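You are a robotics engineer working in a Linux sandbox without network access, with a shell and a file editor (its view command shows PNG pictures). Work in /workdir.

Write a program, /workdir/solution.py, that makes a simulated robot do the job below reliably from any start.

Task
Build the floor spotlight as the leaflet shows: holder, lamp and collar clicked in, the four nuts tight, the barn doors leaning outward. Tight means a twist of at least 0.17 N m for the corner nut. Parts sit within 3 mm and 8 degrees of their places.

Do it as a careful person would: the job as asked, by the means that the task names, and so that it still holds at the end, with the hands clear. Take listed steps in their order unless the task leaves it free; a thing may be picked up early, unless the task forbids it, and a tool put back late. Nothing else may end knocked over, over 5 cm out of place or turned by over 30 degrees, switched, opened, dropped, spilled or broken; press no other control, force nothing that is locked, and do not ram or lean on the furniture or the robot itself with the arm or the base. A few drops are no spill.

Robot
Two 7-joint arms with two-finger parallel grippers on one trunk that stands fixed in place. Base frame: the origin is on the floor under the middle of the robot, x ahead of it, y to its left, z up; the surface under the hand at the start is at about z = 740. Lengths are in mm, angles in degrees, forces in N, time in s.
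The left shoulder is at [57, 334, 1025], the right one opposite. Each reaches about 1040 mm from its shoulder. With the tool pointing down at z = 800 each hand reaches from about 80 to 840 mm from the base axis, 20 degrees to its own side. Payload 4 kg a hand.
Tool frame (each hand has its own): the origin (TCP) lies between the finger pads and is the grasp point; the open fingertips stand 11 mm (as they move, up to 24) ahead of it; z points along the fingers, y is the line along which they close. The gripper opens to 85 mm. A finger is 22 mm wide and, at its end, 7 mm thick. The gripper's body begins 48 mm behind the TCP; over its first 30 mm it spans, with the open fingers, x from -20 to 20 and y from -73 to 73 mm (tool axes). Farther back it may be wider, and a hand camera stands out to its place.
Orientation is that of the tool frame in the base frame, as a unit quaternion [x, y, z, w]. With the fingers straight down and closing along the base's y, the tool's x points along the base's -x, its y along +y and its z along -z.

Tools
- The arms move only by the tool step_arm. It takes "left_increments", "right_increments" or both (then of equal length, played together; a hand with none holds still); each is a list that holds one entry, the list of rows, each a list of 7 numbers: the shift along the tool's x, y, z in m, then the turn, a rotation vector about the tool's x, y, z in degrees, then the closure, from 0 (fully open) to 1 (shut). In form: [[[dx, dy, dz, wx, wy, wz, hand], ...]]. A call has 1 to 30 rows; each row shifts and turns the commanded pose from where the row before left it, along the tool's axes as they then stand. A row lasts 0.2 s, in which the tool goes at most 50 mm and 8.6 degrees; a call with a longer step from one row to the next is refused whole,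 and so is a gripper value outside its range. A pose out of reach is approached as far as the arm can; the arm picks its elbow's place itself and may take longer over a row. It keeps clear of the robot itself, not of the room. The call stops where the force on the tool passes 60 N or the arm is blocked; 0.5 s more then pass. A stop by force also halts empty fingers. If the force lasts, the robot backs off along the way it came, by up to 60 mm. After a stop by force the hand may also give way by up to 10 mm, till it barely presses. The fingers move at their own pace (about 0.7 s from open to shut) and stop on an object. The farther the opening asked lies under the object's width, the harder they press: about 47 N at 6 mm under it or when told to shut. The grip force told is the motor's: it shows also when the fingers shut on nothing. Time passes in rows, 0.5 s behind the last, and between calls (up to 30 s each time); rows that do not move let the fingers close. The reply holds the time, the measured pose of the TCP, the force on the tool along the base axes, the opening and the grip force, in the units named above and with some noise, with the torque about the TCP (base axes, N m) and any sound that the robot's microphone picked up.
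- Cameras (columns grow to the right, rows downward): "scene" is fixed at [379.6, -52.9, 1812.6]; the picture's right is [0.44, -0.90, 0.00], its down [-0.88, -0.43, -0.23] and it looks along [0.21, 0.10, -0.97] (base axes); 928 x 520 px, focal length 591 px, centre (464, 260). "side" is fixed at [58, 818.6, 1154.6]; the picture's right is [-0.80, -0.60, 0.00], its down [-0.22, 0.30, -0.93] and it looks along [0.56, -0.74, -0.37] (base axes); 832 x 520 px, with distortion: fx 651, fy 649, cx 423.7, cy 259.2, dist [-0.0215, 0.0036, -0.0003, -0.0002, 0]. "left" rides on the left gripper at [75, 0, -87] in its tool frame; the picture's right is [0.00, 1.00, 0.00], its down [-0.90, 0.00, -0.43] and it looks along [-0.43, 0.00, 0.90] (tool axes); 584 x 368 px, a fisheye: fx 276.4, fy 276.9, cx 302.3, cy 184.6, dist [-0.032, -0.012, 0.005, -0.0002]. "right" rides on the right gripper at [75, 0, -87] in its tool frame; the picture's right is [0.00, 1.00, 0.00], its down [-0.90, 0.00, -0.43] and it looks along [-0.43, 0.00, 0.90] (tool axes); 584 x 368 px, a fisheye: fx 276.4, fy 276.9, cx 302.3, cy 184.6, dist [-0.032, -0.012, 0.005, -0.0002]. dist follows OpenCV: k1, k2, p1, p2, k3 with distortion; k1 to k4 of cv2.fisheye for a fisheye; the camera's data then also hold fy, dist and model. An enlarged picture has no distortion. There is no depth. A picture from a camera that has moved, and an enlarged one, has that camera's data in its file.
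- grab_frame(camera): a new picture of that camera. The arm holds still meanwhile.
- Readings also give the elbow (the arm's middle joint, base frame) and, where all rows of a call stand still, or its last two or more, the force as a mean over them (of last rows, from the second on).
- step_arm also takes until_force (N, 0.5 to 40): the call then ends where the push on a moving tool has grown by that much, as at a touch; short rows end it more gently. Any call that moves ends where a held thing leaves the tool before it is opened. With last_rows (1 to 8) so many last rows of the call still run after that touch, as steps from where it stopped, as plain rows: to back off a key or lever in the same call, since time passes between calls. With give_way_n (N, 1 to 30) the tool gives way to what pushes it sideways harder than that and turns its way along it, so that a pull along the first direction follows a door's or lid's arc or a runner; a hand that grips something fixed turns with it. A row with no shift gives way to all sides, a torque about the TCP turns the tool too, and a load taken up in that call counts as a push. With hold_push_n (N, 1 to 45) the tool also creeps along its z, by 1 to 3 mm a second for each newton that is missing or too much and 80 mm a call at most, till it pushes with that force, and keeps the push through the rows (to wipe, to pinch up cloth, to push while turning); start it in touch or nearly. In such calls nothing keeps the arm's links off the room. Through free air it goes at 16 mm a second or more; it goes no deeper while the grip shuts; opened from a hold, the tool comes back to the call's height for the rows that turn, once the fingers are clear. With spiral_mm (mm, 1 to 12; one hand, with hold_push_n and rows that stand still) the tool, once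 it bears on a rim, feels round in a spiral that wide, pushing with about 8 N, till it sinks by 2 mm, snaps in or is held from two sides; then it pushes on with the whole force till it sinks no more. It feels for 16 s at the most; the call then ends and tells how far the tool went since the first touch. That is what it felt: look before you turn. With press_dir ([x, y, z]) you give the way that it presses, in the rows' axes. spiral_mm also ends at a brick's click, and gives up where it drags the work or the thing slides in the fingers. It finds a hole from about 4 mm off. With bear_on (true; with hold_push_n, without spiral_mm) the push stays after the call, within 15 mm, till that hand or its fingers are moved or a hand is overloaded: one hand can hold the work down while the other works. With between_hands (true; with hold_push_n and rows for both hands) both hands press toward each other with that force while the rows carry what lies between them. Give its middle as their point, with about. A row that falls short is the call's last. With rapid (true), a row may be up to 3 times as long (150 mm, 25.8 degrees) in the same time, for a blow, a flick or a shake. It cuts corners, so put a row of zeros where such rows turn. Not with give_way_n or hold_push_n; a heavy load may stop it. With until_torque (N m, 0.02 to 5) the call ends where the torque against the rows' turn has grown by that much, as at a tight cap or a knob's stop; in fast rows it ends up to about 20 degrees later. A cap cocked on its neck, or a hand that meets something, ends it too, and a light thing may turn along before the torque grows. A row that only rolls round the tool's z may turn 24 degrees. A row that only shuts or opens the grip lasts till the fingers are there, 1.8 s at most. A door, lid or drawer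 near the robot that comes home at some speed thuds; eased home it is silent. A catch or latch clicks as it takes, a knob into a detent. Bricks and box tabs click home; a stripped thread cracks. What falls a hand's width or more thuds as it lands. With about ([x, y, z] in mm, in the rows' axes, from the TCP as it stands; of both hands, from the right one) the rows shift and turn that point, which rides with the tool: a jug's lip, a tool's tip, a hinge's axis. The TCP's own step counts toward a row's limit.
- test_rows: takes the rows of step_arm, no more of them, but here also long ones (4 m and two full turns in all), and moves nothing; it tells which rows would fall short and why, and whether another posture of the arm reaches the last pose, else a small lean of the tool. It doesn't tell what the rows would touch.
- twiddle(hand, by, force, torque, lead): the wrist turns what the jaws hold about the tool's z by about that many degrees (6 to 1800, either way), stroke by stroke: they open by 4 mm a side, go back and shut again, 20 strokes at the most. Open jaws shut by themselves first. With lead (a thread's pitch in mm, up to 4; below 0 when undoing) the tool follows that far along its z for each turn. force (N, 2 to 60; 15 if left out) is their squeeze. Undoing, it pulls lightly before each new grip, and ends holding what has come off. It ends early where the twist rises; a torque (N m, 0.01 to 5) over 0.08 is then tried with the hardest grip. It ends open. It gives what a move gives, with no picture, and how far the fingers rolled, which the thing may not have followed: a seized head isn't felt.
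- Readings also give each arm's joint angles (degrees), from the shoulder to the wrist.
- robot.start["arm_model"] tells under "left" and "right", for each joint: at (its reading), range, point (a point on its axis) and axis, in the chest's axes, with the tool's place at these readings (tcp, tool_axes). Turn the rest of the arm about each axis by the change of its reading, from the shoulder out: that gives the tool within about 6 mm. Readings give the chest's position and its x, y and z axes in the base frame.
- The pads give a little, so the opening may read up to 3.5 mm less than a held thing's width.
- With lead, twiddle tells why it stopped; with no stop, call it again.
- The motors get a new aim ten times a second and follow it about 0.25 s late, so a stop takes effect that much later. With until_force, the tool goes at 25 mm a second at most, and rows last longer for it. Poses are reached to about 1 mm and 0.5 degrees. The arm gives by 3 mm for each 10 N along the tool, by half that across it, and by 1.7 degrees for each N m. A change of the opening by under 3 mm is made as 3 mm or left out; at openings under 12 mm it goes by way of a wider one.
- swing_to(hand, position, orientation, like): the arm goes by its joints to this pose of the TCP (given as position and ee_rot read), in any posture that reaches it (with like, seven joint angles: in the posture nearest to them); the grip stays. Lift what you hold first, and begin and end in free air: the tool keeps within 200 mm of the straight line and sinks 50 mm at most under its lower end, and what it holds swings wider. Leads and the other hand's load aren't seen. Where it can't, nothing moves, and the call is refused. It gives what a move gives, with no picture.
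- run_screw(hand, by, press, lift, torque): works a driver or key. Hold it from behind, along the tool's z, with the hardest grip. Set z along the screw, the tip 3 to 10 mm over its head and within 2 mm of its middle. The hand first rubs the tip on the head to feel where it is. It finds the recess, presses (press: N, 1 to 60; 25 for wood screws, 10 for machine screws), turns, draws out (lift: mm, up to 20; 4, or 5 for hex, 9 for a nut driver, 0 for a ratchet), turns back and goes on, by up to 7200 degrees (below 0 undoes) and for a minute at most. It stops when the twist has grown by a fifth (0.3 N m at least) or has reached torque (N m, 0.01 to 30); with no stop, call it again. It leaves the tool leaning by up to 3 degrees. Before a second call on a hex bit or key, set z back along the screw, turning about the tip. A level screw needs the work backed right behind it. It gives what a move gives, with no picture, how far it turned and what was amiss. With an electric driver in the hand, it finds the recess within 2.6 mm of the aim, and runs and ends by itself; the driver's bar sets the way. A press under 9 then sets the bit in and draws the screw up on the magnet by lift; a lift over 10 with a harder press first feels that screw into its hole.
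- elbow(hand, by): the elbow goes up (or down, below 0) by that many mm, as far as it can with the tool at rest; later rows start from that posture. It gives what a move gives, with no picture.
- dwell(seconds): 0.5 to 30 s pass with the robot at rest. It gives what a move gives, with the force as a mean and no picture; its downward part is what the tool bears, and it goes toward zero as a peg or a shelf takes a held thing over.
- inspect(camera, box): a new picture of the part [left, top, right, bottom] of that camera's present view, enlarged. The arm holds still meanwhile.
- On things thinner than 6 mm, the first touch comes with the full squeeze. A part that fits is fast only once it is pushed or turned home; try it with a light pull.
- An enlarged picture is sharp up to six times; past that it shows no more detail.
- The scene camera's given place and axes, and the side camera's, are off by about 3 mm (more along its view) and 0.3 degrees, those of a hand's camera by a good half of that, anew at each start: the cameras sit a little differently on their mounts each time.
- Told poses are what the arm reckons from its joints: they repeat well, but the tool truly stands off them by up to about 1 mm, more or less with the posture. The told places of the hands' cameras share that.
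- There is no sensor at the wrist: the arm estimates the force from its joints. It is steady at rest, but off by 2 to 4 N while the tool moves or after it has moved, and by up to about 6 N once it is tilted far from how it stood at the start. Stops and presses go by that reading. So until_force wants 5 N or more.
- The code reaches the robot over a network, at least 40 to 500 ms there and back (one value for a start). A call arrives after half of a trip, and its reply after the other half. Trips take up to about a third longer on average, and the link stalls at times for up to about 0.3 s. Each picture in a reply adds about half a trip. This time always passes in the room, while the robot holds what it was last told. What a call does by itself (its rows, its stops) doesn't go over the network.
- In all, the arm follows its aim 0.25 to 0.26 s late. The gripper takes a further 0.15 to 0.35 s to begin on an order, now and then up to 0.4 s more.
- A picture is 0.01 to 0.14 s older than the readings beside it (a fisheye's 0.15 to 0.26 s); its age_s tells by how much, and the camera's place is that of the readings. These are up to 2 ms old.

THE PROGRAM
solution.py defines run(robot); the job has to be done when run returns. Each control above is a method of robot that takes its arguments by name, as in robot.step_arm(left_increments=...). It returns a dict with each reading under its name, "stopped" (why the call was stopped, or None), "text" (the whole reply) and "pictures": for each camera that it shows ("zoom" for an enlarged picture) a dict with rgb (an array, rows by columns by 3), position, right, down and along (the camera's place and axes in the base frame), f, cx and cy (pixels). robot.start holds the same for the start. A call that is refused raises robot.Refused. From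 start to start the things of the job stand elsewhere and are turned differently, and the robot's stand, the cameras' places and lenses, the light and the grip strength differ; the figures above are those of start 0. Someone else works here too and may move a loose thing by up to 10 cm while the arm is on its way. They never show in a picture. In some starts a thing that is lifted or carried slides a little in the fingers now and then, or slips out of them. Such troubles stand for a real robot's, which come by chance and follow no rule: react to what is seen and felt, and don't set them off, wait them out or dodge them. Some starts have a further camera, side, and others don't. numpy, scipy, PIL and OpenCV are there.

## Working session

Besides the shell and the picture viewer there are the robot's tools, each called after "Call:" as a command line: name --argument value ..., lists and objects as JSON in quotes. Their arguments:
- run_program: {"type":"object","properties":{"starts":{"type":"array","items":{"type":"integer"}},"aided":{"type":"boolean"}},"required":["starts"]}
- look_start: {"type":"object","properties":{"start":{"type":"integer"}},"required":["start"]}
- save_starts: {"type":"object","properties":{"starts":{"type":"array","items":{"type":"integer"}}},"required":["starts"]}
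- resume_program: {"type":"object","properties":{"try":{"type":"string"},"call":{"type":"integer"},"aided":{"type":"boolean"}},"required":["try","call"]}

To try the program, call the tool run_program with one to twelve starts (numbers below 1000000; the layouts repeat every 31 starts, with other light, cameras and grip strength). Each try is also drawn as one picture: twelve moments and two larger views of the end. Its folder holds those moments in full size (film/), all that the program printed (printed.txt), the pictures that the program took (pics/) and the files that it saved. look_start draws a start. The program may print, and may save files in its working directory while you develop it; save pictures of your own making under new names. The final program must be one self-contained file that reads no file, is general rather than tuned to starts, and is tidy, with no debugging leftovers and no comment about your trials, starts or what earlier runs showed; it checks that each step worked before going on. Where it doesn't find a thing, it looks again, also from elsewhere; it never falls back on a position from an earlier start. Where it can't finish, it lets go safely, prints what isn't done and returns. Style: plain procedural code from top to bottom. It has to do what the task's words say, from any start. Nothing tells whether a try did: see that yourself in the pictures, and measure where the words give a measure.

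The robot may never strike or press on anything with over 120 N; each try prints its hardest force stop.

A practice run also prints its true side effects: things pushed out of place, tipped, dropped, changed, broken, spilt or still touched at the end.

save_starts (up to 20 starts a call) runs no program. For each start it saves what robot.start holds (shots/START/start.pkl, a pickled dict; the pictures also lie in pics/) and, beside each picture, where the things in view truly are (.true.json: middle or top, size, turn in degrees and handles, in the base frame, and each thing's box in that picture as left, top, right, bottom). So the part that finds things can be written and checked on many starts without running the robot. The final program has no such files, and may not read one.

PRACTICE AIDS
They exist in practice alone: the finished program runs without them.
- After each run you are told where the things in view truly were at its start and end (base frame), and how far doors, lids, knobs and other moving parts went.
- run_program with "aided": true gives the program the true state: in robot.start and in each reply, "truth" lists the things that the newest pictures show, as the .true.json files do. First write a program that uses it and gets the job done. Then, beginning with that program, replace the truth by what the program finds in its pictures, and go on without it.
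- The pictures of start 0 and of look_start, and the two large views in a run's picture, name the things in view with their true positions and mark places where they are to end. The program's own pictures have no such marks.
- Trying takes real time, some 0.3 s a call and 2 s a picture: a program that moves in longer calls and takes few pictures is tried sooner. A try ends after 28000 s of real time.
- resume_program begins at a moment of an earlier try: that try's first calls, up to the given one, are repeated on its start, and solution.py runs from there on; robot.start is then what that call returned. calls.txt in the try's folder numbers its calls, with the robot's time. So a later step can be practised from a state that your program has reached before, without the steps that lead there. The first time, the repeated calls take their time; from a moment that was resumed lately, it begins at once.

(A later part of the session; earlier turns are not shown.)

```bash
cd /workdir; cat dev/p3_parts.py dev/p4_find.py
```

```text
# ---------------------------------------------------------------- the things on the table

FLOOR, POST_TOP, STUD = 33.6, 114.0, 47.5
LEAN = 24.2
TIGHT = 0.17


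def ring_at(radius, height, sides=24):
    """A thin band that stands for the mouth of a hole."""
    return lathe([(radius, height - 0.01), (radius, height + 0.01)], sides)


def chassis_faces():
    post = prism([(38, 38), (43, 38), (43, 43), (47.1, 43), (47.1, 38), (52, 38), (52, 52), (38, 52), (38, 47.1),
                  (43.02, 47.1), (43.02, 43.02), (38, 43.02)], FLOOR, POST_TOP)
    stud = moved(shift(STUD, STUD), lathe([(2.95, POST_TOP), (2.95, 130.5), (1.85, 132)], 12))
    yoke = box(52.1, 55.9, -13, 13, FLOOR, 66) + box(57, 60.7, -15, 15, 8, 69.7) \
        + moved(shift(z=53.6) @ turn_y(90), lathe([(14.4, 65), (14.4, 77.8)], 16))
    return box(-85, 85, -70, 70, 0, 8) + box(-52, 52, -52, 52, 30, FLOOR) + round_about(post + stud) \
        + round_about(yoke, 2) + lathe([(5.2, FLOOR), (5.2, 38.3), (3.4, 39.5)], 16)


def rack_faces(half_width, height):
    cheeks = [box(-half_width, half_width, y, y + 6, 6, height) for slot in SLOTS for y in (slot - 8.1, slot + 2.1)]
    return box(-half_width - 0.05, half_width + 0.05, -89, 89, 0, 6) + sum(cheeks, [])


def oblong(x, y0, y1, z):
    return np.array([(-x, y0, z), (x, y0, z), (x, y1, z), (-x, y1, z)], float)


def collar_faces():
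    slot_floor = oblong(15.7, 32.62, 38.1, 10)
    pocket = loft([slot_floor, oblong(18.5, 32.6, 41, 8), oblong(18.5, 32.6, 41, 24.6),
                   oblong(15.7, 32.62, 38.1, 24.6), slot_floor], ends=False)
    return lathe([(29.8, 0), (32.6, 0), (32.6, 24.6), (29.8, 24.6), (29.8, 0)], 4) + round_about(pocket)


def leaf_faces():
    """The origin lies in the bend; the tab points down and the blade leans toward +y."""
    blade = prism([(-17.6, 0), (17.6, 0), (27, 9.2), (34, 44.6), (-34, 44.6), (-27, 9.2)], -1.3, 1.3)
    tab = loft([oblong(14, -0.25, 1.85, -15.7), oblong(15, -1.25, 2.85, -14), oblong(15, -1.25, 2.85, 0.5)])
    return moved(turn_x(90 - LEAN), blade) + tab


SLOTS = (-63, -21, 21, 63)
PANEL = box(-42.3, 42.3, -1.5, 1.5, 0, 79)
FACES = {
    "leaflet": moved(turn_y(28.2), box(0, 4, -208, 208, 0, 316) + box(-0.5, 0, -190, -106, 11, 83)),
    "chassis": chassis_faces(),
    "stocked rack": rack_faces(35, 30) + sum((moved(shift(0, slot, 6), PANEL) for slot in SLOTS), []),
    "panel rack": rack_faces(35, 30),
    "leaf rack": rack_faces(25, 20.5),
    "mount": box(-56, 56, -56, 56, 0, 7.8) + box(-28.8, 28.8, -28.8, 28.8, 7.8, 13.7) + ring_at(24.1, 13.7, 32)
    + round_about(moved(shift(STUD, STUD), ring_at(3.9, 7.8, 12))),
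    "collar": collar_faces(),
    "filter": box(-28.8, 28.8, -28.8, 28.8, 0, 4) + box(-10, 10, -27.5, -23.5, 4, 24) + ring_at(22.6, 4, 32),
    "ring": lathe([(22, 0), (24, 0), (25, 1), (25, 3.8), (28, 3.8), (28, 20), (22, 20), (22, 0)]),
    "reflector": lathe([(12.7, 0), (17, 0), (28, 21.5), (28, 30), (25.4, 30), (25.4, 22.5), (12.7, 2), (12.7, 0)]),
    "lens": lathe([(22, 0), (23, 1), (23, 7), (27, 7), (27, 19), (22.4, 19), (22.4, 17)]),
    "block": box(-17, 17, -17, 17, 0, 14) + ring_at(7.4, 14, 16),
    "rest": round_about(box(26, 34, -49, 49, 0, 8), 2) + box(-26, 26, -5, 5, 0, 5),
    "holder": lathe([(5.5, 5), (5.5, 0), (12, 0), (12, 24), (7.1, 24), (7.1, 13)], 24),
    "nut": lathe([(3.2, 0), (6.5, 0), (6.5, 4), (11.2, 4), (11.2, 14), (3.2, 14), (3.2, 0)], 24),
    "lamp": lathe([(5.5, 0), (6.5, 1), (6.5, 16), (7.5, 16), (7.5, 38), (1.8, 43)], 24),
    "louvred panel": PANEL,
    "plain panel": PANEL,
    "leaf": leaf_faces(),
}

# Ranges of brightness, of red over blue and of red over green, as logarithms measured against the table.
GLARE = [((0.18, 2), (-0.1, 1), (-0.05, 0.15))]
DARK = [((-3, -0.35), (-0.15, 0.06), (-0.08, 0.06))]
WOOD = [((-1.5, 0.3), (0.3, 1.4), (0.1, 0.4))]
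BRASS = [((-1.4, 0.5), (0.25, 3), (0.0, 0.4))] + GLARE
ORANGE = [((-1.5, 0.4), (0.5, 4), (0.38, 1.2))]
YELLOW = [((-0.5, 0.6), (0.25, 2), (-0.05, 0.14))]
TEAL = [((-2.5, 0.3), (-2, -0.25), (-2, -0.2))]
GLASS = [((-0.1, 0.6), (-0.2, -0.06), (-0.1, 0))] + GLARE
CREAM = [((-0.3, 0.6), (0.1, 0.35), (0, 0.1))] + GLARE
STEEL = [((-0.8, -0.25), (-0.1, 0.02), (-0.05, 0.03))] + GLARE
BARE = [((-0.15, 0.15), (-0.04, 0.04), (-0.04, 0.04))]


def kind_of(colour, fold, count=1, lies=(np.eye(4),), yaws=None, lift=0.0, least=0.4, loose=True):
    """fold: how many like sides the thing has about its z, 0 for a round thing; lies: how it is apt to lie."""
    return {"colour": colour, "fold": fold or 1, "round": not fold, "count": count, "lies": lies, "lift": lift,
            "yaws": yaws or (360 / fold if fold else 0), "least": least, "loose": loose}


KINDS = {
    "leaflet": kind_of(ORANGE, 1, lies=(turn_z(-75),), yaws=150, least=0.2, loose=False),
    "chassis": kind_of(DARK, 2, least=0.27),
    "leaf rack": kind_of(WOOD, 2, least=0.2, loose=False),
    "stocked rack": kind_of(WOOD, 2, least=0.2, loose=False),
    "panel rack": kind_of(WOOD, 2, least=0.2, loose=False),
    "collar": kind_of(DARK, 4, least=0.5),
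    "mount": kind_of(DARK, 4, lift=6),
    "filter": kind_of(ORANGE, 1),
    "lens": kind_of(GLASS, 0),
    "ring": kind_of(DARK, 0, least=0.58),
    "reflector": kind_of(STEEL, 0),
    "leaf": kind_of(DARK, 1, 4, (turn_x(90 + LEAN), turn_x(-73)), least=0.7),
    "block": kind_of(WOOD, 4, least=0.5, loose=False),
    "rest": kind_of(WOOD, 2, loose=False),
    "lamp": kind_of(YELLOW, 0, lies=(turn_x(90),), yaws=360, least=0.38),
    "holder": kind_of(CREAM, 0),
    "nut": kind_of(BRASS, 0, 4),
    "louvred panel": kind_of(DARK, 2, 2, (turn_x(90),), 180, least=0.6),
    "plain panel": kind_of(TEAL, 2, 2, (turn_x(90),), 180),
}


def painted(kind, shape):
    """Adds the points that bear the thing's telling colour, and the one among them by which it is sought."""
    x, y, z = shape["skin"].T
    paint = shape["skin"][{"chassis": z < 8.1, "lamp": z > 18, "stocked rack": (z < 30) & (np.abs(x) < 36),
                           "filter": np.hypot(x, y) > 24}.get(kind, z < np.inf)][:110]
    if kind == "leaflet":
        paint = carry(turn_y(28.2), [(-1, side + 8 * np.cos(angle), 46 + 8 * np.sin(angle)) for side in (-148, 158) for angle in range(9)])
    bare = paint if kind in ("leaf", "lamp") else paint[~hidden(Z * 2000, paint, shape)]
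    return {**shape, "paint": paint, "anchor": bare[norm(bare - ((78, 62, 8) if kind == "chassis" else bare.mean(0))).argmin()]}


SHAPES = {kind: painted(kind, shape_of(faces)) for kind, faces in FACES.items()}


def step_of(kind, host, seat, entry, yaws=(0,), proud=0.0, push=None):
    """host: the part that guides this one; entry: how far above its seat it first meets the host; proud: how far above
    it the part stays till it is pushed or screwed home; push: the height and the opening of the fingers that click it in."""
    return [{"kind": kind, "host": host, "seat": turn_z(yaw) @ seat, "entry": entry, "proud": proud, "push": push} for yaw in yaws]


# The steps of the leaflet, each with its part's seat on the chassis.
STEPS = step_of("holder", "chassis", shift(z=FLOOR), 6, proud=2.4, push=(24, 0)) \
    + step_of("reflector", "chassis", shift(z=FLOOR), 24) \
    + step_of("lamp", "holder", shift(z=FLOOR + 13.5), 10.5, proud=2.4, push=(43, 0)) \
    + step_of("ring", "reflector", shift(z=FLOOR + 24.5), 5.5) \
    + step_of("louvred panel", "chassis", shift(0, 45.05, FLOOR), 80.5, (0, 180)) \
    + step_of("plain panel", "chassis", shift(0, 45.05, FLOOR), 80.5, (90, 270)) \
    + step_of("mount", "chassis", shift(z=POST_TOP), 18) \
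    + step_of("nut", "chassis", shift(STUD, STUD, POST_TOP + 7.8), 10.2, (0, 90, 180, 270), proud=6.3) \
    + step_of("lens", "mount", shift(z=POST_TOP + 6.7), 7) \
    + step_of("collar", "mount", shift(z=POST_TOP + 7.8), 6, proud=2.4, push=(24.6, 56)) \
    + step_of("filter", "collar", shift(z=POST_TOP + 25.7), 7) \
    + step_of("leaf", "collar", shift(0, 34.55, POST_TOP + 33.5), 14.6, (0, 90, 180, 270))


# ---------------------------------------------------------------- searching a picture for a shape

def plan_view(pictures, low, high, grain):
    """The pictures of one camera, laid together as if it looked straight down on that part of the table."""
    eye, (width, height) = pictures[0]["pose"][:3, 3], (np.subtract(high, low) / grain).astype(int)
    image = np.zeros((height, width, 3), np.float32)
    onto_table = np.array([[grain, 0, low[0]], [0, -grain, high[1]], [0, 0, TABLE], [0, 0, 1]])
    for picture in pictures:
        lens = np.array([[picture["f"], 0, picture["centre"][0]], [0, picture["f"], picture["centre"][1]], [0, 0, 1]])
        blurred = cv2.GaussianBlur(picture["image"], (0, 0), 0.3 * grain * picture["f"] / (eye[2] - TABLE))
        cv2.warpPerspective(blurred, lens @ inv(picture["pose"])[:3] @ onto_table, (width, height), image,
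                            cv2.WARP_INVERSE_MAP | cv2.INTER_LINEAR, cv2.BORDER_TRANSPARENT)
    return {"image": image, "pose": shift(*eye) @ turn_x(180), "f": (eye[2] - TABLE) / grain, "grain": grain,
            "centre": np.array([eye[0] - low[0], high[1] - eye[1]]) / grain}


def at_height(view, pixel, height):
    ray = view["pose"][:3, :3] @ np.append((pixel - view["centre"]) / view["f"], 1)
    return view["pose"][:3, 3] + ray * (height - view["pose"][2, 3]) / ray[2]


def tints_of(view):
    """Brightness, red over blue and red over green, as logarithms and measured against the table around."""
    image, stride = view["image"] + 4, int(15 / view["grain"])
    small = image[stride // 2::stride, stride // 2::stride].copy()
    small = small[tuple(ndimage.distance_transform_edt(small.max(2) < 5, return_distances=False, return_indices=True))]
    table = cv2.blur(ndimage.percentile_filter(small, 75, size=(23, 23, 1)), (5, 5))
    red, green, blue = np.moveaxis(np.log(image / cv2.resize(table, image.shape[1::-1])), 2, 0)
    return (red + green + blue) / 3, red - blue, red - green


def likeness(tints, colour):
    return np.max([np.prod([np.clip(1 - np.maximum(low - tint, tint - high) / soft, 0, 1)
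                            for tint, (low, high), soft in zip(tints, ranges, (0.15, 0.06, 0.05))], 0) for ranges in colour], 0)


def edge_layers(image):
    """How much of an edge there is at each pixel, for each of eight directions."""
    logs = np.log(image + 25)
    dx, dy = cv2.Sobel(logs, -1, 1, 0, scale=1 / 8), cv2.Sobel(logs, -1, 0, 1, scale=1 / 8)
    doubled = np.dstack([(dx * dx - dy * dy).sum(2), 2 * (dx * dy).sum(2)])
    power = norm(doubled)
    return [np.clip(doubled @ np.float32((np.cos(angle), np.sin(angle))) / (power + 1e-9), 0, 1) ** 2 * power / (power + 0.05 ** 2)
            for angle in np.arange(8) * np.pi / 4]


def stacked(layers, paint, spread):
    layers = np.array([cv2.blur(cv2.dilate(layer, np.ones((spread, spread))), (3, 3)) for layer in layers])
    return np.vstack([*(layers - 0.6 * layers.mean(0)) * 1.2, paint])


def visible_paint(shape, pose, view):
    return shape["paint"][~hidden(carry(inv(pose), view["pose"][:3, 3]), shape["paint"], shape)]


def scores_at(shape, pose, view, stack, offsets, aspects):
    """How well the view shows the shape at the pose, shifted across the view by each of the offsets (pixels).
    aspects remembers which points show from which side."""
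    seen = inv(view["pose"]) @ pose
    side = tuple(np.round(unit(seen[:3, 3] @ seen[:3, :3]) * 7))
    if side not in aspects:
        chosen, paint = visible_edges(shape, pose, view, most=130), visible_paint(shape, pose, view)
        edges = shape["points"][chosen]
        aspects[side] = len(edges), np.vstack([edges + shape["tangents"][chosen], edges, paint, shape["anchor"]])
    count, points = aspects[side]
    if count < 8 or len(points) < 2 * count + 2:
        return np.zeros(len(offsets))
    local = np.float32(carry(seen, points))
    pixels = local[:, :2] / local[:, 2:] * np.float32(view["f"]) + np.float32(view["centre"])
    along, pixels, scale = pixels[:count] - pixels[count:2 * count], pixels[count:], local[-1, 2] / local[count:, 2]
    size = cv2.contourArea(cv2.convexHull(pixels)) ** 0.25
    pixels[:count, 1] += np.round(np.arctan2(along[:, 0], -along[:, 1]) * 8 / np.pi) % 8 * len(view["image"])
    pixels[count:, 1] += 8 * len(view["image"])
    columns, rows = (offsets[:, (axis, 2)] @ np.array([scale, pixels[:, axis]]) for axis in (0, 1))
    weights = np.float32(np.repeat((0.65 / count, 0.35 / (len(pixels) - count)), (count, len(pixels) - count)))
    return (cv2.remap(stack, columns, rows, cv2.INTER_NEAREST) @ weights - 0.3) * size


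def slack_of(kind):
    return float(np.clip(radius_of(SHAPES[kind]) / 16, 1.5, 5))


def search(kind, lies, view, layers, paint, region):
    """Poses, the likeliest first, at which the view may show the thing with its anchor in the region."""
    shape, stride = SHAPES[kind], round(slack_of(kind) / view["grain"])
    stack, found = stacked(layers, paint, stride | 1), []
    count, labels = cv2.connectedComponents(np.uint8(region[::stride, ::stride]))
    for label in range(1, count):
        spots = np.argwhere(labels == label)[:, ::-1] * stride
        cells = (spots - spots.min(0)) // min(250 / view["grain"], 170 * stride) @ (1, 100)
        for cell in np.unique(cells):
            here, aspects = spots[cells == cell], {}
            middle = here.mean(0)
            offsets = np.float32(np.c_[here - middle, np.ones(len(here))])
            for lie in lies:
                anchor = carry(lie, shape["anchor"])
                scores = scores_at(shape, shift(*at_height(view, middle, anchor[2]) - anchor) @ lie, view, stack, offsets, aspects)
                found += [(scores[index], here[index], anchor, lie) for index in np.argsort(-scores)[:1 + 150 // len(lies)]]
    return [shift(*at_height(view, best, anchor[2]) - anchor) @ lie
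            for score, best, anchor, lie in sorted(found, key=lambda item: -item[0])[:600] if score > 0]


def resting(kind, frame, lift=0.0):
    return shift(z=TABLE + lift - carry(frame, SHAPES[kind]["points"])[:, 2].min()) @ frame


def usual_lies(kind):
    step = np.degrees(1.6 * slack_of(kind) / radius_of(SHAPES[kind]))
    return [resting(kind, turn_z(yaw) @ lie, KINDS[kind]["lift"])
            for lie in KINDS[kind]["lies"] for yaw in np.arange(0, KINDS[kind]["yaws"] + 1e-3, step)]


def any_lies(kind):
    index = np.arange(9 if KINDS[kind]["round"] else 100) + 0.5
    slopes = np.degrees(np.arccos(1 - 2 * index / len(index)))
    return [resting(kind, turn_z(yaw) @ turn_x(slope) @ turn_z(137.5 * spin), 3)
            for spin, slope in zip(index, slopes) for yaw in range(0, 360, 12)]


def apart(kind, first, second):
    """The farthest that a point of the thing lies from where any of its like would lie at the other pose."""
    points = SHAPES[kind]["points"][::7] * ((0, 0, 1) if KINDS[kind]["round"] else 1)
    return min(norm(carry(first @ same, points) - carry(second, points)).max() for same in symmetries(kind))


def symmetries(kind):
    return [turn_z(360 * index / KINDS[kind]["fold"]) for index in range(KINDS[kind]["fold"])]


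def silhouette(shape, pose, view):
    mask = np.zeros(view["image"].shape[:2], np.uint8)
    for triangle in project(view, carry(pose, shape["triangles"])):
        cv2.fillConvexPoly(mask, np.int32(triangle.round()), 1)
    return cv2.dilate(mask, np.ones((3, 3))) > 0


def showing(pictures, kind, pose):
    points = carry(pose, SHAPES[kind]["points"][::9])
    return [picture for picture in pictures
            if (np.abs(project(picture, points) / picture["image"].shape[1::-1] - 0.5) < 0.5).all(1).any()]


def solids(near, reach, without=()):
    """Shape and pose of the known things about a point."""
    return [(SHAPES[thing["kind"]], thing["pose"]) for thing in state["things"]
            if not any(thing is other for other in without)
            and norm(centre_of(thing) - near) < reach + radius_of(SHAPES[thing["kind"]])]


def centre_of(thing):
    return carry(thing["pose"], middle_of(SHAPES[thing["kind"]]))


def rating(kind, pose, score, view, paint):
    spots = project(view, carry(pose, visible_paint(SHAPES[kind], pose, view)))
    if len(spots) < 3:
        return 0.0
    narrow = min(cv2.minAreaRect(np.float32(spots))[1]) * view["grain"]
    return score * np.sqrt(sample(paint, spots[None]).mean() * (min(1, narrow / 16) if kind == "leaf" else 1))


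def distinct(kind, poses, most):
    kept = []
    for pose in poses:
        if len(kept) < most and all(apart(kind, pose, other) > min(5 * slack_of(kind), 12) for other in kept):
            kept.append(pose)
    return kept


def blobs(paint, slack, most):
    """The thickest patches of a colour, somewhat widened."""
    count, labels = cv2.connectedComponents(cv2.dilate(np.uint8(cv2.blur(paint, (3, 3)) > 0.5), np.ones((int(2 * slack) | 1,) * 2)))
    weights = np.bincount(labels.ravel(), cv2.distanceTransform(np.uint8(paint > 0.5), cv2.DIST_L2, 3).ravel() ** 2)[1:]
    return np.isin(labels, np.argsort(-weights)[:most] + 1)


def table_of(view, tints):
    """The outline of the bare, bright surface that lies before the robot."""
    (left, top), (right, bottom) = project(view, [(450, 500, TABLE), (850, -200, TABLE)]).astype(int)
    green = view["image"][..., 1]
    bare = (likeness(tints, BARE) > 0.5) & (green > 0.6 * np.percentile(green[top:bottom, left:right], 70))
    labels = cv2.connectedComponents(cv2.erode(np.uint8(bare), np.ones((3, 3))))[1]
    table = labels == np.bincount(labels[top:bottom, left:right].ravel(), minlength=2)[1:].argmax() + 1
    return cv2.convexHull(cv2.findNonZero(np.uint8(table)))[:, 0]


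def covered(thing, view, tints):
    """The pixels that a known thing accounts for. Parts may lie on the bare wooden things."""
    mask = silhouette(SHAPES[thing["kind"]], thing["pose"], view)
    return mask & (likeness(tints, WOOD) > 0.3) if KINDS[thing["kind"]]["colour"] is WOOD else mask


def of_kind(kind):
    return [thing for thing in state["things"] if thing["kind"] == kind]


def stocked_rack(pose, view, tints):
    """The rack and the panels in its slots; the two bluest are the plain ones."""
    poses = [pose @ shift(0, slot, 6) for slot in SLOTS]
    top = [(x, y, z) for x in range(-30, 31, 5) for y in (-1, 0, 1) for z in (70, 78)]
    order = np.argsort([sample(tints[2], project(view, carry(panel, top))[None]).mean() for panel in poses])
    return [{"kind": "panel rack", "pose": pose}] + [
        {"kind": "plain panel" if rank < 2 else "louvred panel", "pose": poses[index]} for rank, index in enumerate(order)]


def candidates(kind, poses, pictures, second, usual):
    """The poses fitted to the pictures, with their scores. A second picture, from elsewhere, tells height and tilt as well."""
    shape, slack, fitted = SHAPES[kind], slack_of(kind), []
    play = (5, 5, 5 if KINDS[kind]["lift"] else 0.5, 0.5, 0.5, 5) if usual else (5, 5, 8 if second else 2, 8, 8, 8)
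    for pose in poses:
        blockers = solids(pose[:3, 3], radius_of(shape)) if usual or not second else []
        pose, score = fit(shape, pose, showing(pictures, kind, pose), play, blockers, (slack, slack / 2, 0.5))
        if second:
            blockers = solids(pose[:3, 3], radius_of(shape))
            if usual:
                fitted.append(fit(shape, pose, pictures + second, play, blockers, (0.5,)))
            pose = fit(shape, pose, pictures + second, (5, 5, 10, 12, 12, 12), (), (2.5, 1.5, 1))[0]
            pose, score = fit(shape, pose, pictures + second, (2, 2, 2, 4, 4, 4), blockers, (0.7, 0.4))
            score -= 0.03
        fitted.append((pose, score))
    return [item for item in fitted if all(kind != other or norm(item[0][:3, 3] - place) > 25 for other, place in state["refuted"])]


def find_missing(pictures, second, view, tints, free, usual, least):
    """Adds what the free part of the view shows of the things not known: as they are apt to lie, or lying any way."""
    layers = edge_layers(view["image"])
    for thing in state["things"]:
        free = free & ~covered(thing, view, tints)
    for kind, facts in KINDS.items():
        wanted = facts["count"] - len(of_kind("panel rack" if kind == "stocked rack" else kind))
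        if not wanted or least and not facts["loose"] or kind == "chassis" and not usual:
            continue
        paint = likeness(tints, facts["colour"]) * free
        region = blobs(paint, slack_of(kind), 4 * wanted + 6 if usual else wanted + 1)
        poses = search(kind, usual_lies(kind) if usual else any_lies(kind), view, layers, paint, region)
        fitted = candidates(kind, distinct(kind, poses, (6 + 5 * wanted) * (1 if usual else 3)), pictures, second, usual)
        for _ in range(wanted if fitted else 0):
            ratings = [rating(kind, pose, score, view, paint) for pose, score in fitted]
            if max(ratings) < (least or facts["least"]):
                break
            pose = fitted[np.argmax(ratings)][0]
            new = stocked_rack(pose, view, tints) if kind == "stocked rack" else [{"kind": kind, "pose": pose, "unsure": bool(least)}]
            state["things"] += new
            for thing in new:
                free = free & ~covered(thing, view, tints)
            paint = paint * free


def within(outline, view, margin=0):
    """The pixels that show the inside of an outline on the table, widened by the margin, but not the leaflet's shadow."""
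    pixels = np.int32(project(view, np.c_[outline, np.full(len(outline), TABLE)]))
    mask = cv2.fillConvexPoly(np.zeros(view["image"].shape[:2], np.uint8), pixels, 1)
    mask = cv2.dilate(mask, np.ones((int(2 * margin / view["grain"]) | 1,) * 2)) * (view["image"].max(2) > 0)
    for leaflet in of_kind("leaflet"):
        shadow = np.int32(project(view, carry(leaflet["pose"], [(-8, -220, 0), (-8, 220, 0), (900, 320, 0), (900, -320, 0)])))
        cv2.fillConvexPoly(mask, shadow, 0)
    return mask > 0


def missing():
    return [kind for kind, facts in KINDS.items() if facts["loose"] and len(of_kind(kind)) < facts["count"]]


def read_table(pictures, view):
    """Seeks what is missing in ever less usual places and poses."""
    tints = tints_of(view)
    if "table" not in state:
        state["table"] = np.float32([at_height(view, pixel, TABLE)[:2] for pixel in table_of(view, tints)])
    for margin, usual, least in ((0, True, None), (0, False, 0.5), (50, True, 0.45)):
        if missing() or not least:
            find_missing(pictures, [], view, tints, within(state["table"], view, margin), usual, least)


def read_close_up(pictures, views):
    """Seeks what is missing in two pictures of one place, taking what is clear before what is doubtful."""
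    for usual, least in ((True, 0.62), (False, 0.53), (True, 0.4)):
        for picture, second, view in zip(pictures, pictures[::-1], views):
            if missing():
                find_missing([picture], [second], view, tints_of(view), within(state["table"], view, 50), usual, least)
```

```bash
cd /workdir; cat dev/p5_plan.py dev/p6_see.py
```

```text
# ---------------------------------------------------------------- the hand and the room it needs

def tip_of(width):
    """How far the fingertips stand ahead of the TCP."""
    return float(np.interp(width, (0, 12, 25, 40, 60, 85), (24.1, 24.4, 24.1, 22.8, 19.3, 11.3)))


def opening_for(width):
    return float(np.clip(width + 8, 13, 85))


def hand_boxes(narrow, wide):
    """Low and high corners of boxes that hold the +y half of the hand at any opening from narrow to wide."""
    tip, near, far = tip_of(narrow), narrow / 2, wide / 2
    return np.float32([((-11, near, tip - 37.5), (11, far + 7.5, tip)),
                       ((-8, near + 3, tip - 40), (8, far + 13.5, tip - 7)),
                       ((-15, near - 4, tip - 58), (15, far + 32, tip - 35)),
                       ((-22, -20, -105), (22, max(65, far + 33), tip - 49)),
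                       ((-42, -20, -150), (42, 42, -76)),
                       ((30, -20, -120), (106, 20, -74)),
                       ((-61, -20, -110), (-37, 24, -64)),
                       ((-55, -20, -360), (55, 55, -128)),
                       ((0, -20, -205), (92, 42, -128))])


def hand_points(boxes, counts):
    """A lattice of points in each box of both halves of the hand."""
    points = np.vstack([np.stack(np.meshgrid(*np.linspace(low, high, counts).T), -1).reshape(-1, 3) for low, high in boxes])
    return np.vstack([points, points * (1, -1, 1)])


def room(pose, boxes, points):
    """The gap (mm, 25 at most) between the points and the hand at the pose, or on its way there along its z."""
    local = (points - np.float32(pose[:3, 3])) @ np.float32(pose[:3, :3])
    x, y, z = local[(local[:, 2] < 50) & (local[:, 2] > -380) & (np.abs(local[:, 1]) < 100)].T
    low, high, y = boxes[:, 0, :, None], boxes[:, 1, :, None], np.abs(y)
    outside = np.maximum(np.maximum(low[:, 0] - x, x - high[:, 0]), np.maximum(low[:, 1] - y, y - high[:, 1]))
    return float(np.maximum(outside, z - high[:, 2]).min(initial=25))


def surface(kind):
    return np.vstack([SHAPES[kind]["points"], SHAPES[kind]["skin"]])


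def obstacles(near, without=()):
    """Points on the known things: all of those near the point, and a share of those farther off."""
    points = np.vstack([np.empty((0, 3))] + [carry(thing["pose"], surface(thing["kind"])) for thing in state["things"]
                                             if not any(thing is other for other in without)])
    distance, share = norm(points - near), np.arange(len(points))
    return np.float32(points[(distance < 60) | (distance < 130) & (share % 3 == 0) | (points[:, 2] > TABLE + 35) & (share % 9 == 0)])


def arm_room(hand, pose, points):
    """The gap between the points and the forearm."""
    swing, lift = np.radians(joints_for(hand, pose)[:2])
    elbow = state["shoulder"][hand] + UPPER_ARM * links("ZY", swing, lift)[:, 2]
    forearm = pose[:3, 3] - WRIST_TO_TCP * pose[:3, 2] - elbow
    part = np.clip((points - elbow) @ forearm / (forearm @ forearm), 0, 1)
    return norm(points - elbow - part[:, None] * forearm).min(initial=200) - 65


# ---------------------------------------------------------------- ways to grip each part

def both_ends(low, high, dips):
    return [((0, 0, high), Y, -Z, dips), ((0, 0, low), Y, Z, dips)]


BLADE, BLADE_NORMAL = turn_x(-LEAN)[:3, 2], turn_x(-LEAN)[:3, 1]
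CHORD = unit(BLADE * 44.6 + Z * 15.7)
PANEL_PINCHES = [((x, 0, 79), Y, -Z, (12, 18)) for x in (-24, 0, 24)] \
    + [((side * 42.3, 0, 45), Y, -side * X, (18,)) for side in (-1, 1)] + [((0, 0, 39.5), Z, Y, (0.9,))]

# A pinch: a point, the line along which the fingers close, the way in, and how far past the point the pads may dip.
PINCHES = {
    "holder": both_ends(0, 24, (9, 14, 20)) + [((0, 0, 12), Y, X, (6, 11))],
    "reflector": both_ends(21.5, 30, (8, 12, 17)) + [((0, 0, 26), Y, X, (10,))],
    "ring": both_ends(3.8, 20, (9, 13, 18)) + [((0, 0, 12), Y, X, (10,))],
    "lens": both_ends(7, 19, (7, 10.5, 16)) + [((0, 0, 13), Y, X, (10,))],
    "nut": both_ends(4, 14, (7.4, 10, 13)) + [((0, 0, 9), Y, X, (6, 10))],
    "lamp": both_ends(0, 38, (12, 17)) + [((0, 0, z), Y, X, (3.5, 5.8)) for z in (-1, 30)]
    + [((0, y, 21.5), Z, X, (4.5,)) for y in (-6, -3, 0, 3, 6)],
    "louvred panel": PANEL_PINCHES,
    "plain panel": PANEL_PINCHES,
    "mount": [((0, 0, 13.7), Y, -Z, (5.1,))],
    "collar": both_ends(8, 24.6, (9, 15)) + [((side * 36, 0, 24.6), Y, -Z, (10,)) for side in (-1, 1)] + [((0, 0, 14), Y, X, (10,))],
    "filter": [((0, -25.5, 24), across, -Z, (10, 15)) for across in (X, Y)]
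    + [((0, 4, 2), X, way * Z, (1.3, 5)) for way in (-1, 1)],
    "leaf": [((0, 0.8, -11), X, way * BLADE_NORMAL, (1.8, 2.8, 4.2, 5.6, 9)) for way in (-1, 1)]
    + [((0, 0.8, -15.7), across, Z, (12,)) for across in (X, Y)]
    + [(BLADE * 44.6 + X * x, BLADE_NORMAL, -BLADE, (14, 22)) for x in (-20, 0, 20)]
    + [(BLADE * 29 + X * side * 31, BLADE_NORMAL, -side * X, (14, 22)) for side in (-1, 1)]
    + [(BLADE * 20 - Z * 8, CHORD, way * np.cross(X, CHORD), (1.5, 3, 6)) for way in (-1, 1)]
    + [(BLADE * 43.5, X, inward, (3, 6, 12)) for inward in (-BLADE, BLADE_NORMAL, -BLADE_NORMAL)],
}


def grip_at(kind, tip):
    """The grip that results with the middle of the fingertips at that frame of the part, or None."""
    points = carry(inv(tip), surface(kind))
    inside = np.minimum(11 - np.abs(points[:, 0]), np.minimum(-points[:, 2], points[:, 2] + 37.5))
    points, inside = points[inside > 0], inside[inside > 0]
    if not len(points):
        return None
    low, high = points[:, 1].min(), points[:, 1].max()
    centres, spreads = [], []
    for face in (low, high):
        weights = np.clip(inside / 2.5, 0, 1) * (np.abs(points[:, 1] - face) < 0.45)
        centres.append(np.average(points, 0, weights))
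        spreads.append(np.sqrt((weights @ norm(points - centres[-1]) ** 2 / weights.sum() + 0.5) * weights.max()))
        if weights.max() < 0.36:
            return None
    width = high - low
    frame = tip @ shift(0, (low + high) / 2, -tip_of(width))
    if not 2 < width < 82.5 or norm((centres[0] - centres[1])[::2]) > 3 + 0.15 * width \
            or room(frame, hand_boxes(width + 1.2, opening_for(width)), surface(kind)) < 0.4:
        return None
    lever = norm(carry(tip, np.mean(centres, 0)) - SHAPES[kind]["skin"].mean(0))
    return {"frame": frame, "width": width, "cost": (2 + lever / 10) / min(spreads) + (0.4 if width > 78 else 0)}


def pinch_tips(kind):
    """Groups of like frames for the fingertips: at the part's pinches, and close above the table that a flat part lies on."""
    for point, across, inward, dips in PINCHES[kind]:
        pinch = shift(*point)
        pinch[:3, :3] = np.c_[np.cross(across, inward), across, inward]
        for lean in (0, 8, -8, 17, -17, 30, -30, 45, -45, 60, -60):
            for dip in dips:
                yield [pinch @ shift(aside, 0, dip - 11 * abs(np.sin(np.radians(lean)))) @ turn_y(lean) for aside in (0, 3, -3, 6, -6)]
    for lie in KINDS[kind]["lies"] if kind in ("leaf", "lamp") else ():
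        for yaw in range(0, 180, 10):
            for lean in (0, 20, -20, 35, -35, 48, -48, 58, -58):
                floor = inv(resting(kind, lie)) @ turn_z(yaw) @ shift(z=TABLE + 0.5 + 11 * abs(np.sin(np.radians(lean))))
                yield [floor @ shift(aside) @ DOWN @ turn_y(lean) for aside in range(-54, 55, 2)]


def grips_of(kind):
    """All the grips on a part: the tool's frame in the part's frame, the width, and a cost for a weak hold."""
    if kind not in state["grips"]:
        groups = [[grip for grip in (grip_at(kind, tip) for tip in tips) if grip] for tips in pinch_tips(kind)]
        grips = [min(group, key=lambda grip: round(grip["cost"], 1)) for group in groups if group]
        state["grips"][kind] = grips + [{**grip, "frame": grip["frame"] @ turn_z(180)} for grip in grips]
    return state["grips"][kind]


def vary_grips(kind):
    """Adds grips that lie a little off the known ones, for a part in a tight place."""
    grips = grips_of(kind)
    chance = np.random.default_rng(len(grips))
    tips = [grip["frame"] @ shift(*chance.normal((0, 0, tip_of(grip["width"])), (4, 0, 2))) @ turn(chance.normal(0, (4, 8, 6)))
            for grip in chance.choice(grips, 1500)]
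    grips += [{**grip, "cost": grip["cost"] + 2} for grip in (grip_at(kind, tip) for tip in tips) if grip]


def likes(kind):
    """The turns that leave a part looking the same."""
    return np.array([turn_z(yaw) for yaw in range(0, 360, 15)] if KINDS[kind]["round"] else symmetries(kind))


def boxes_for(grip):
    return hand_boxes(grip["width"], opening_for(grip["width"]))


def over_table(tools, grip):
    """How far the hand stays above the table at each of the poses."""
    boxes, up = boxes_for(grip), tools[..., 2, None, :3] * (1, 0, 1) - np.abs(tools[..., 2, None, :3]) * Y
    return np.minimum(boxes[:, 0] * up, boxes[:, 1] * up).sum(-1).min(-1) + tools[..., 2, 3] - TABLE


def efforts(hand, tools, grip, rise):
    """What it costs the arm to grip at each of the poses and to lift by rise; infinite where it cannot."""
    leans, costs = np.degrees(np.arccos(np.clip(-tools[..., 2, 2], -1, 1))), np.full(tools.shape[:-2], np.inf)
    reach = norm(tools[..., :3, 3] - WRIST_TO_TCP * tools[..., :3, 2] - state["shoulder"][hand])
    fits = (leans < 95) & (reach < UPPER_ARM + FOREARM) & (over_table(tools, grip) > -0.3)
    if fits.any():
        poses = np.array([tools[fits], tools[fits] @ shift(z=-30), shift(z=rise) @ tools[fits]])
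        costs[fits] = strain(hand, poses).max(0) + (leans[fits] / 50) ** 2
    return costs


def ways_to_hold(kind, poses, grips, without, rise, hands=HANDS):
    """For each hand and grip that can hold the part at one of the poses and lift it by rise, the best way, cheapest first."""
    poses, ways = np.array(poses), []
    points = obstacles(carry(poses[0], middle_of(SHAPES[kind])), without)
    tall = points[points[:, 2] > TABLE + 60]
    for index, grip in enumerate(grips):
        tools, gaps = poses @ grip["frame"], {}
        for hand in hands:
            costs, best = efforts(hand, tools, grip, rise), {"cost": np.inf}
            for at in np.argsort(costs):
                if costs[at] >= best["cost"] - 0.2:
                    break
                if at not in gaps:
                    gaps[at] = room(tools[at], boxes_for(grip), points)
                    if gaps[at] > 0.8 and tools[at, 2, 2] > -0.998:
                        gaps[at] = min(gaps[at], room(shift(z=18) @ tools[at], boxes_for(grip), points))
                if gaps[at] > 0.8 and costs[at] + 3 / gaps[at] < best["cost"] and arm_room(hand, tools[at], tall) > 0:
                    best = {"cost": costs[at] + 3 / gaps[at], "hand": hand, "grip": grip, "index": index, "pose": poses[at], "gap": gaps[at]}
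            ways += [best] if best["cost"] < np.inf else []
    return sorted(ways, key=price)


def price(way):
    return way["cost"] + way["grip"]["cost"]


# ---------------------------------------------------------------- getting a part from one grip into another

def other_than(hand):
    return HANDS[hand == "left"]


def hands_apart(first, second):
    """The gap between two hands with these grips on one part."""
    boxes = boxes_for(first), boxes_for(second)
    points = np.float32(np.vstack([hand_points(boxes[0][:3], 5), hand_points(boxes[0][3:], 4)]))
    relative = inv(first["frame"]) @ second["frame"]
    return min(room(relative, boxes[1][:2], points), room(relative, boxes[1][2:], points) - 8)


MEETING_TURNS = np.array([placed(turn(vector), (0, 0, 0)) for vector in Rotation.random(1500, 1).as_rotvec(degrees=True)])


def meeting(kind, giver, given, taken):
    """The cost and the pose of a part in the air at which both hands can have it in their grips."""
    taker, best = other_than(giver), (np.inf, None)
    for spot in state["meeting spots"]:
        poses = shift(*spot) @ MEETING_TURNS @ shift(*-middle_of(SHAPES[kind]))
        tools = {giver: poses @ given["frame"], taker: poses @ taken["frame"]}
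        costs = sum(np.maximum(strain(hand, tools[hand]), strain(hand, tools[hand] @ shift(z=-80)))
                    + np.where(tools[hand][:, 2, 2] < 0.1, 0.5 * (1 + SIDE[hand] * tools[hand][:, 1, 2]), np.inf) for hand in HANDS)
        costs[tools["right"][:, 1, 2] - tools["left"][:, 1, 2] < 0.8] = np.inf
        points = obstacles(spot)
        for at in np.argsort(costs)[:6]:
            if costs[at] < best[0] and all(room(tools[hand][at] @ shift(z=z), hand_boxes(0, 85), points) > 20 for hand in HANDS for z in (0, -80)):
                best = costs[at], poses[at]
    return best


def varied(ways, most):
    """The cheapest ways that differ from each other."""
    kept = []
    for way in ways:
        if len(kept) < most and all(way["hand"] != other["hand"] or rows_between(way["grip"]["frame"], other["grip"]["frame"], 4) > 2.4 for other in kept):
            kept.append(way)
    return kept


def handover(thing, firsts, seconds):
    """The cheapest passing of a part from one of the first ways to hold it to one of the second."""
    kind = thing["kind"]
    pairs = [(price(first) + price(second), first, second, like)
             for first in firsts for second in seconds if first["hand"] != second["hand"] for like in likes(kind)[::2 if KINDS[kind]["round"] else 1]]
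    best, tries = {"cost": np.inf}, 0
    for cost, first, second, like in sorted(pairs, key=lambda pair: pair[0]):
        taken = {**second["grip"], "frame": like @ second["grip"]["frame"]}
        if cost + 1 >= best["cost"] or tries > 60:
            break
        if angle_between(first["grip"]["frame"][:3, 2], taken["frame"][:3, 2]) > 55 and (gap := hands_apart(first["grip"], taken)) > 3:
            tries += 1
            strained, pose = meeting(kind, first["hand"], first["grip"], taken)
            if cost + strained + 6 / gap < best["cost"]:
                best = {"cost": cost + strained + 6 / gap, "first": first, "taken": taken, "meeting": pose}
    return best


# A place to set a part down on is planned this far above the table; the rest of the way is felt.
SHY = 3.0


def free_spots(kind, without):
    """Places on the table with room for the part and a hand, the roomiest first."""
    points = np.vstack([carry(thing["pose"], surface(thing["kind"])[::12]) for thing in state["things"]
                        if not any(thing is other for other in without)])[:, :2]
    spots = [(x, y) for x in range(300, 800, 20) for y in range(-400, 700, 20)]
    spaces = [min(norm(points - spot).min(), cv2.pointPolygonTest(state["table"], spot, True)) - radius_of(SHAPES[kind]) for spot in spots]
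    return [(spot, space) for spot, space in sorted(zip(spots, spaces), key=lambda item: -item[1]) if space > 12]


def relay(thing, firsts, seconds):
    """The cheapest way to set the part down where one of the second ways to hold it can take it up again."""
    kind, options, best = thing["kind"], [], {"cost": np.inf}
    lies = np.array([[resting(kind, turn_z(yaw) @ lie) @ like for like in likes(kind)]
                     for lie in KINDS[kind]["lies"] for yaw in np.arange(0, KINDS[kind]["yaws"] or 1, 30)])
    spots = free_spots(kind, [thing])[:240:3]
    if not spots or not seconds or "panel" in kind:
        return best
    poses = np.array([shift(*spot) @ lies for spot, _ in spots])
    after = np.min([efforts(way["hand"], poses @ way["grip"]["frame"], way["grip"], 40) + price(way) for way in seconds], 0)
    after = after.min(2, keepdims=True) + np.array([15 / min(space, 70) for _, space in spots])[:, None, None]
    poses = shift(z=SHY) @ poses
    for first in firsts[:6]:
        costs = efforts(first["hand"], poses @ first["grip"]["frame"], first["grip"], 40) + after
        options += [(costs[at].min() + price(first), first, poses[at][costs[at] < costs[at].min() + 0.7])
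                    for at in np.argsort(costs.min((1, 2)))[:8] if costs[at].min() < np.inf]
    for cost, first, places in sorted(options, key=lambda option: option[0]):
        if cost + 0.5 >= best["cost"]:
            break
        for way in ways_to_hold(kind, places, [first["grip"]], [thing], 40, [first["hand"]]):
            gap = next((again["gap"] for second in seconds for again in
                        ways_to_hold(kind, shift(z=-SHY) @ way["pose"] @ likes(kind), [second["grip"]], [thing], 40, [second["hand"]])), 0)
            if gap and cost + 3 / way["gap"] + 3 / gap < best["cost"]:
                best = {"cost": cost + 3 / way["gap"] + 3 / gap, "first": first, "down": way}
    return best


def route(thing, firsts, lasts):
    """How to get the part from one of the first ways to hold it into one of the last: straight, by way of the table,
    from hand to hand, or by two such changes."""
    kind, ends = thing["kind"], {(way["hand"], way["index"]): way for way in lasts}
    routes = [{"cost": price(way) + price(ends[key]), "first": way, "last": ends[key]}
              for way in firsts if (key := (way["hand"], way["index"])) in ends] + [{"cost": np.inf}]
    firsts, seconds = varied(firsts, 24), varied(lasts, 24)
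    for extra, planner in ((3, relay), (5, handover), (8, relay), (10, handover)):
        if firsts and lasts and min(option["cost"] for option in routes) > extra + 3:
            seconds = go_betweens(thing, seconds) if extra == 8 else seconds
            option = planner(thing, firsts, seconds)
            routes.append({**option, "cost": option["cost"] + extra + 2 * thing.get(planner.__name__, 0)})
    return min(routes, key=lambda option: option["cost"])


def go_betweens(thing, lasts):
    """Ways to hold the part from which the other hand can take it in one of the last ways."""
    ways = [{"hand": hand, "grip": grip, "cost": 0} for grip in sorted(grips_of(thing["kind"]), key=lambda grip: grip["cost"])
            for hand in {other_than(way["hand"]) for way in lasts}]
    onward = [(way, handover(thing, [way], lasts[:6])["cost"]) for way in varied(ways, 60)]
    return sorted([{**way, "cost": cost - way["grip"]["cost"]} for way, cost in onward if cost < np.inf], key=price)


# ---------------------------------------------------------------- looking from nearby

def look(hand, point, half):
    """An enlarged picture, from the hand's camera, of what lies within half (mm) of the point."""
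    lens = state["lenses"][hand]
    ray = carry(inv(tool(hand) @ lens["mount"]), point)
    reach = min(lens["f"] * half / norm(ray), 150)
    middle = np.array([lens["cx"], lens["cy"]]) + lens["f"] * np.radians(angle_between(ray, Z)) * unit(ray[:2])
    middle = np.clip(middle, reach + 1, np.subtract(lens["rgb"].shape[1::-1], reach + 1))
    call("dwell", seconds=0.5)
    reply = call("inspect", camera=hand, box=np.r_[middle - reach, middle + reach].tolist())
    return as_picture(reply["pictures"]["zoom"], state["correction"][hand])


def pads_at(width):
    tip = tip_of(width)
    side = [(11, tip - 37.5), (11, tip - 4.65), (9.65, tip - 1.35), (6.35, tip)]
    outline = side + [(-x, z) for x, z in side[::-1]]
    pad = prism(outline, width / 2, width / 2 + 1.55) + prism(outline, width / 2 + 1.55, width / 2 + 6.62)
    return shape_of(round_about(moved(turn_x(90), pad), 2), 1)


def calibrate(hand):
    """Learns from the finger pads how the hand's camera sits on its mount. Returns how well they showed."""
    scores = []
    for width, play in ((85, 3), (45, 0.5)):
        width = set_grip(hand, width)
        picture = look(hand, tool(hand)[:3, 3], 25 + 0.4 * width)
        pads, score = max((fit(pads_at(width), tool(hand) @ shift(x, y), [picture], (play, play, play, 0.1, 0.1, 0.1),
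                               widths=(play / 2, 0.7, 0.4, 0.25), prior=tool(hand))
                           for x, y in ((0, 0), (play, 0), (-play, 0), (0, play), (0, -play))), key=lambda item: item[1])
        state["correction"][hand] = state["correction"][hand] @ inv(picture["pose"]) @ tool(hand) @ inv(pads) @ picture["pose"]
        scores.append(score)
    return min(scores)


def hand_solid(hand):
    width = float(reading(hand, "grip_width"))
    faces = [face for corners in hand_boxes(width, width)[:4] for face in box(*corners.T.ravel())]
    return shape_of(round_about(faces, 2), 50), tool(hand)


def blockers_of(thing):
    """What may hide the thing: the hands and the things about it."""
    hands = [hand_solid(hand) for hand in HANDS if norm(tool(hand)[:3, 3] - centre_of(thing)) < 300]
    return hands + solids(centre_of(thing), radius_of(SHAPES[thing["kind"]]) + 40, [thing])


def likely_poses(shape, pose, picture, blockers, axes, reach, swivel):
    """The poses that best suit the picture's edges, the shape being shifted along the first two axes and turned about the third."""
    chosen = visible_edges(shape, pose, picture, blockers, 260)
    if len(chosen) < 10:
        return []
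    pivot, step = carry(pose, middle_of(shape)), max(1.2, reach / 14)
    scale = min(1.0, 2 * norm(pivot - picture["pose"][:3, 3]) / picture["f"] / step)
    image = cv2.resize(picture["image"], None, fx=scale, fy=scale, interpolation=cv2.INTER_AREA)
    stack = stacked(edge_layers(image), image[:0, :, 0], 3).reshape(8, *image.shape[:2])
    steps = np.arange(-int(reach / step), int(reach / step) + 1) * step
    shifts, found = np.array([(a, b) for a in steps for b in steps]) @ axes[:, :2].T, []
    for angle in np.linspace(-swivel, swivel, 2 * int(np.radians(swivel) * radius_of(shape) / step + 0.7) + 1) if swivel else (0,):
        turned = nudged(pose, pivot, np.r_[0, 0, 0, axes[:, 2] * angle])
        points = carry(turned, shape["points"][chosen])
        along = project(picture, points + shape["tangents"][chosen] @ turned[:3, :3].T) - project(picture, points)
        layers = np.round(np.arctan2(along[:, 0], -along[:, 1]) * 8 / np.pi).astype(int) % 8
        pixels = np.clip((project(picture, points + shifts[:, None]) + 0.5) * scale, 0, np.subtract(image.shape[1::-1], 1)).astype(int)
        scores = stack[layers, pixels[..., 1], pixels[..., 0]].mean(1)
        found += [(scores[index], shift(*shifts[index]) @ turned) for index in np.argsort(-scores)[:12]]
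    kept = []
    for _, candidate in sorted(found, key=lambda item: -item[0]):
        if len(kept) < 3 and all(rows_between(candidate, other, 2.5 * step) > 1 for other in kept):
            kept.append(candidate)
    return kept


def locate(thing, picture, reach, play, axes=np.eye(3), swivel=6):
    """The pose at which the picture shows a thing that is thought to be within reach (mm), and the share of its edges found."""
    shape, blockers, pose = SHAPES[thing["kind"]], blockers_of(thing), thing["pose"]
    swivel = 0 if KINDS[thing["kind"]]["round"] and abs(pose[:3, 2] @ axes[:, 2]) > 0.95 else swivel
    starts = [pose] + (likely_poses(shape, pose, picture, blockers, axes, reach, swivel) if reach else [])
    widths = (max(1, reach / 14), 0.6, 0.3)
    fits = [fit(shape, start, [picture], play, blockers, widths, axes, pose if reach < 10 else None) for start in starts]
    return max(fits, key=lambda item: item[1] - 0.04 * norm(item[0][:3, 3] - pose[:3, 3]) / max(reach, 1))


def move_chassis(pose):
    """Sets the chassis, and all that is built on it, to the pose."""
    change = pose @ inv(state["chassis"]["pose"])
    for thing in state["things"]:
        if "seat" in thing:
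            thing["pose"] = change @ thing["pose"]


def lettering(picture, pose):
    """Above 0 if the picture shows letters on the front of a chassis at that pose, below 0 if it shows none."""
    rows = carry(pose, [[(x, -y, 8.2) for x in range(-24, 25)] for y in (59.5, 61, 62.5)])
    pixels, seen = project(picture, rows), np.ones(rows.shape[:2], bool)
    for shape, other in solids(pose[:3, 3], 100):
        seen &= ~hidden(carry(inv(other), picture["pose"][:3, 3]), carry(inv(other), rows.reshape(-1, 3)), shape).reshape(seen.shape)
    seen &= (np.abs(pixels / picture["image"].shape[1::-1] - 0.5) < 0.5).all(2)
    steps = np.abs(np.diff(np.log(sample(picture["image"], pixels).mean(2) + 10)))[seen[:, 1:] & seen[:, :-1]]
    return np.median(steps) - 0.03 if len(steps) > 60 else 0.0


def scene_tiles():
    size = np.array(state["lenses"]["scene"]["rgb"].shape[1::-1])
    boxes = [np.r_[corner, corner + 0.34 * size] for corner in size * [(x, y) for y in (0, 0.33, 0.66) for x in (0, 0.33, 0.66)]]
    return [as_picture(call("inspect", camera="scene", box=np.minimum(part, np.r_[size, size]).tolist())["pictures"]["zoom"])
            for part in boxes]
```

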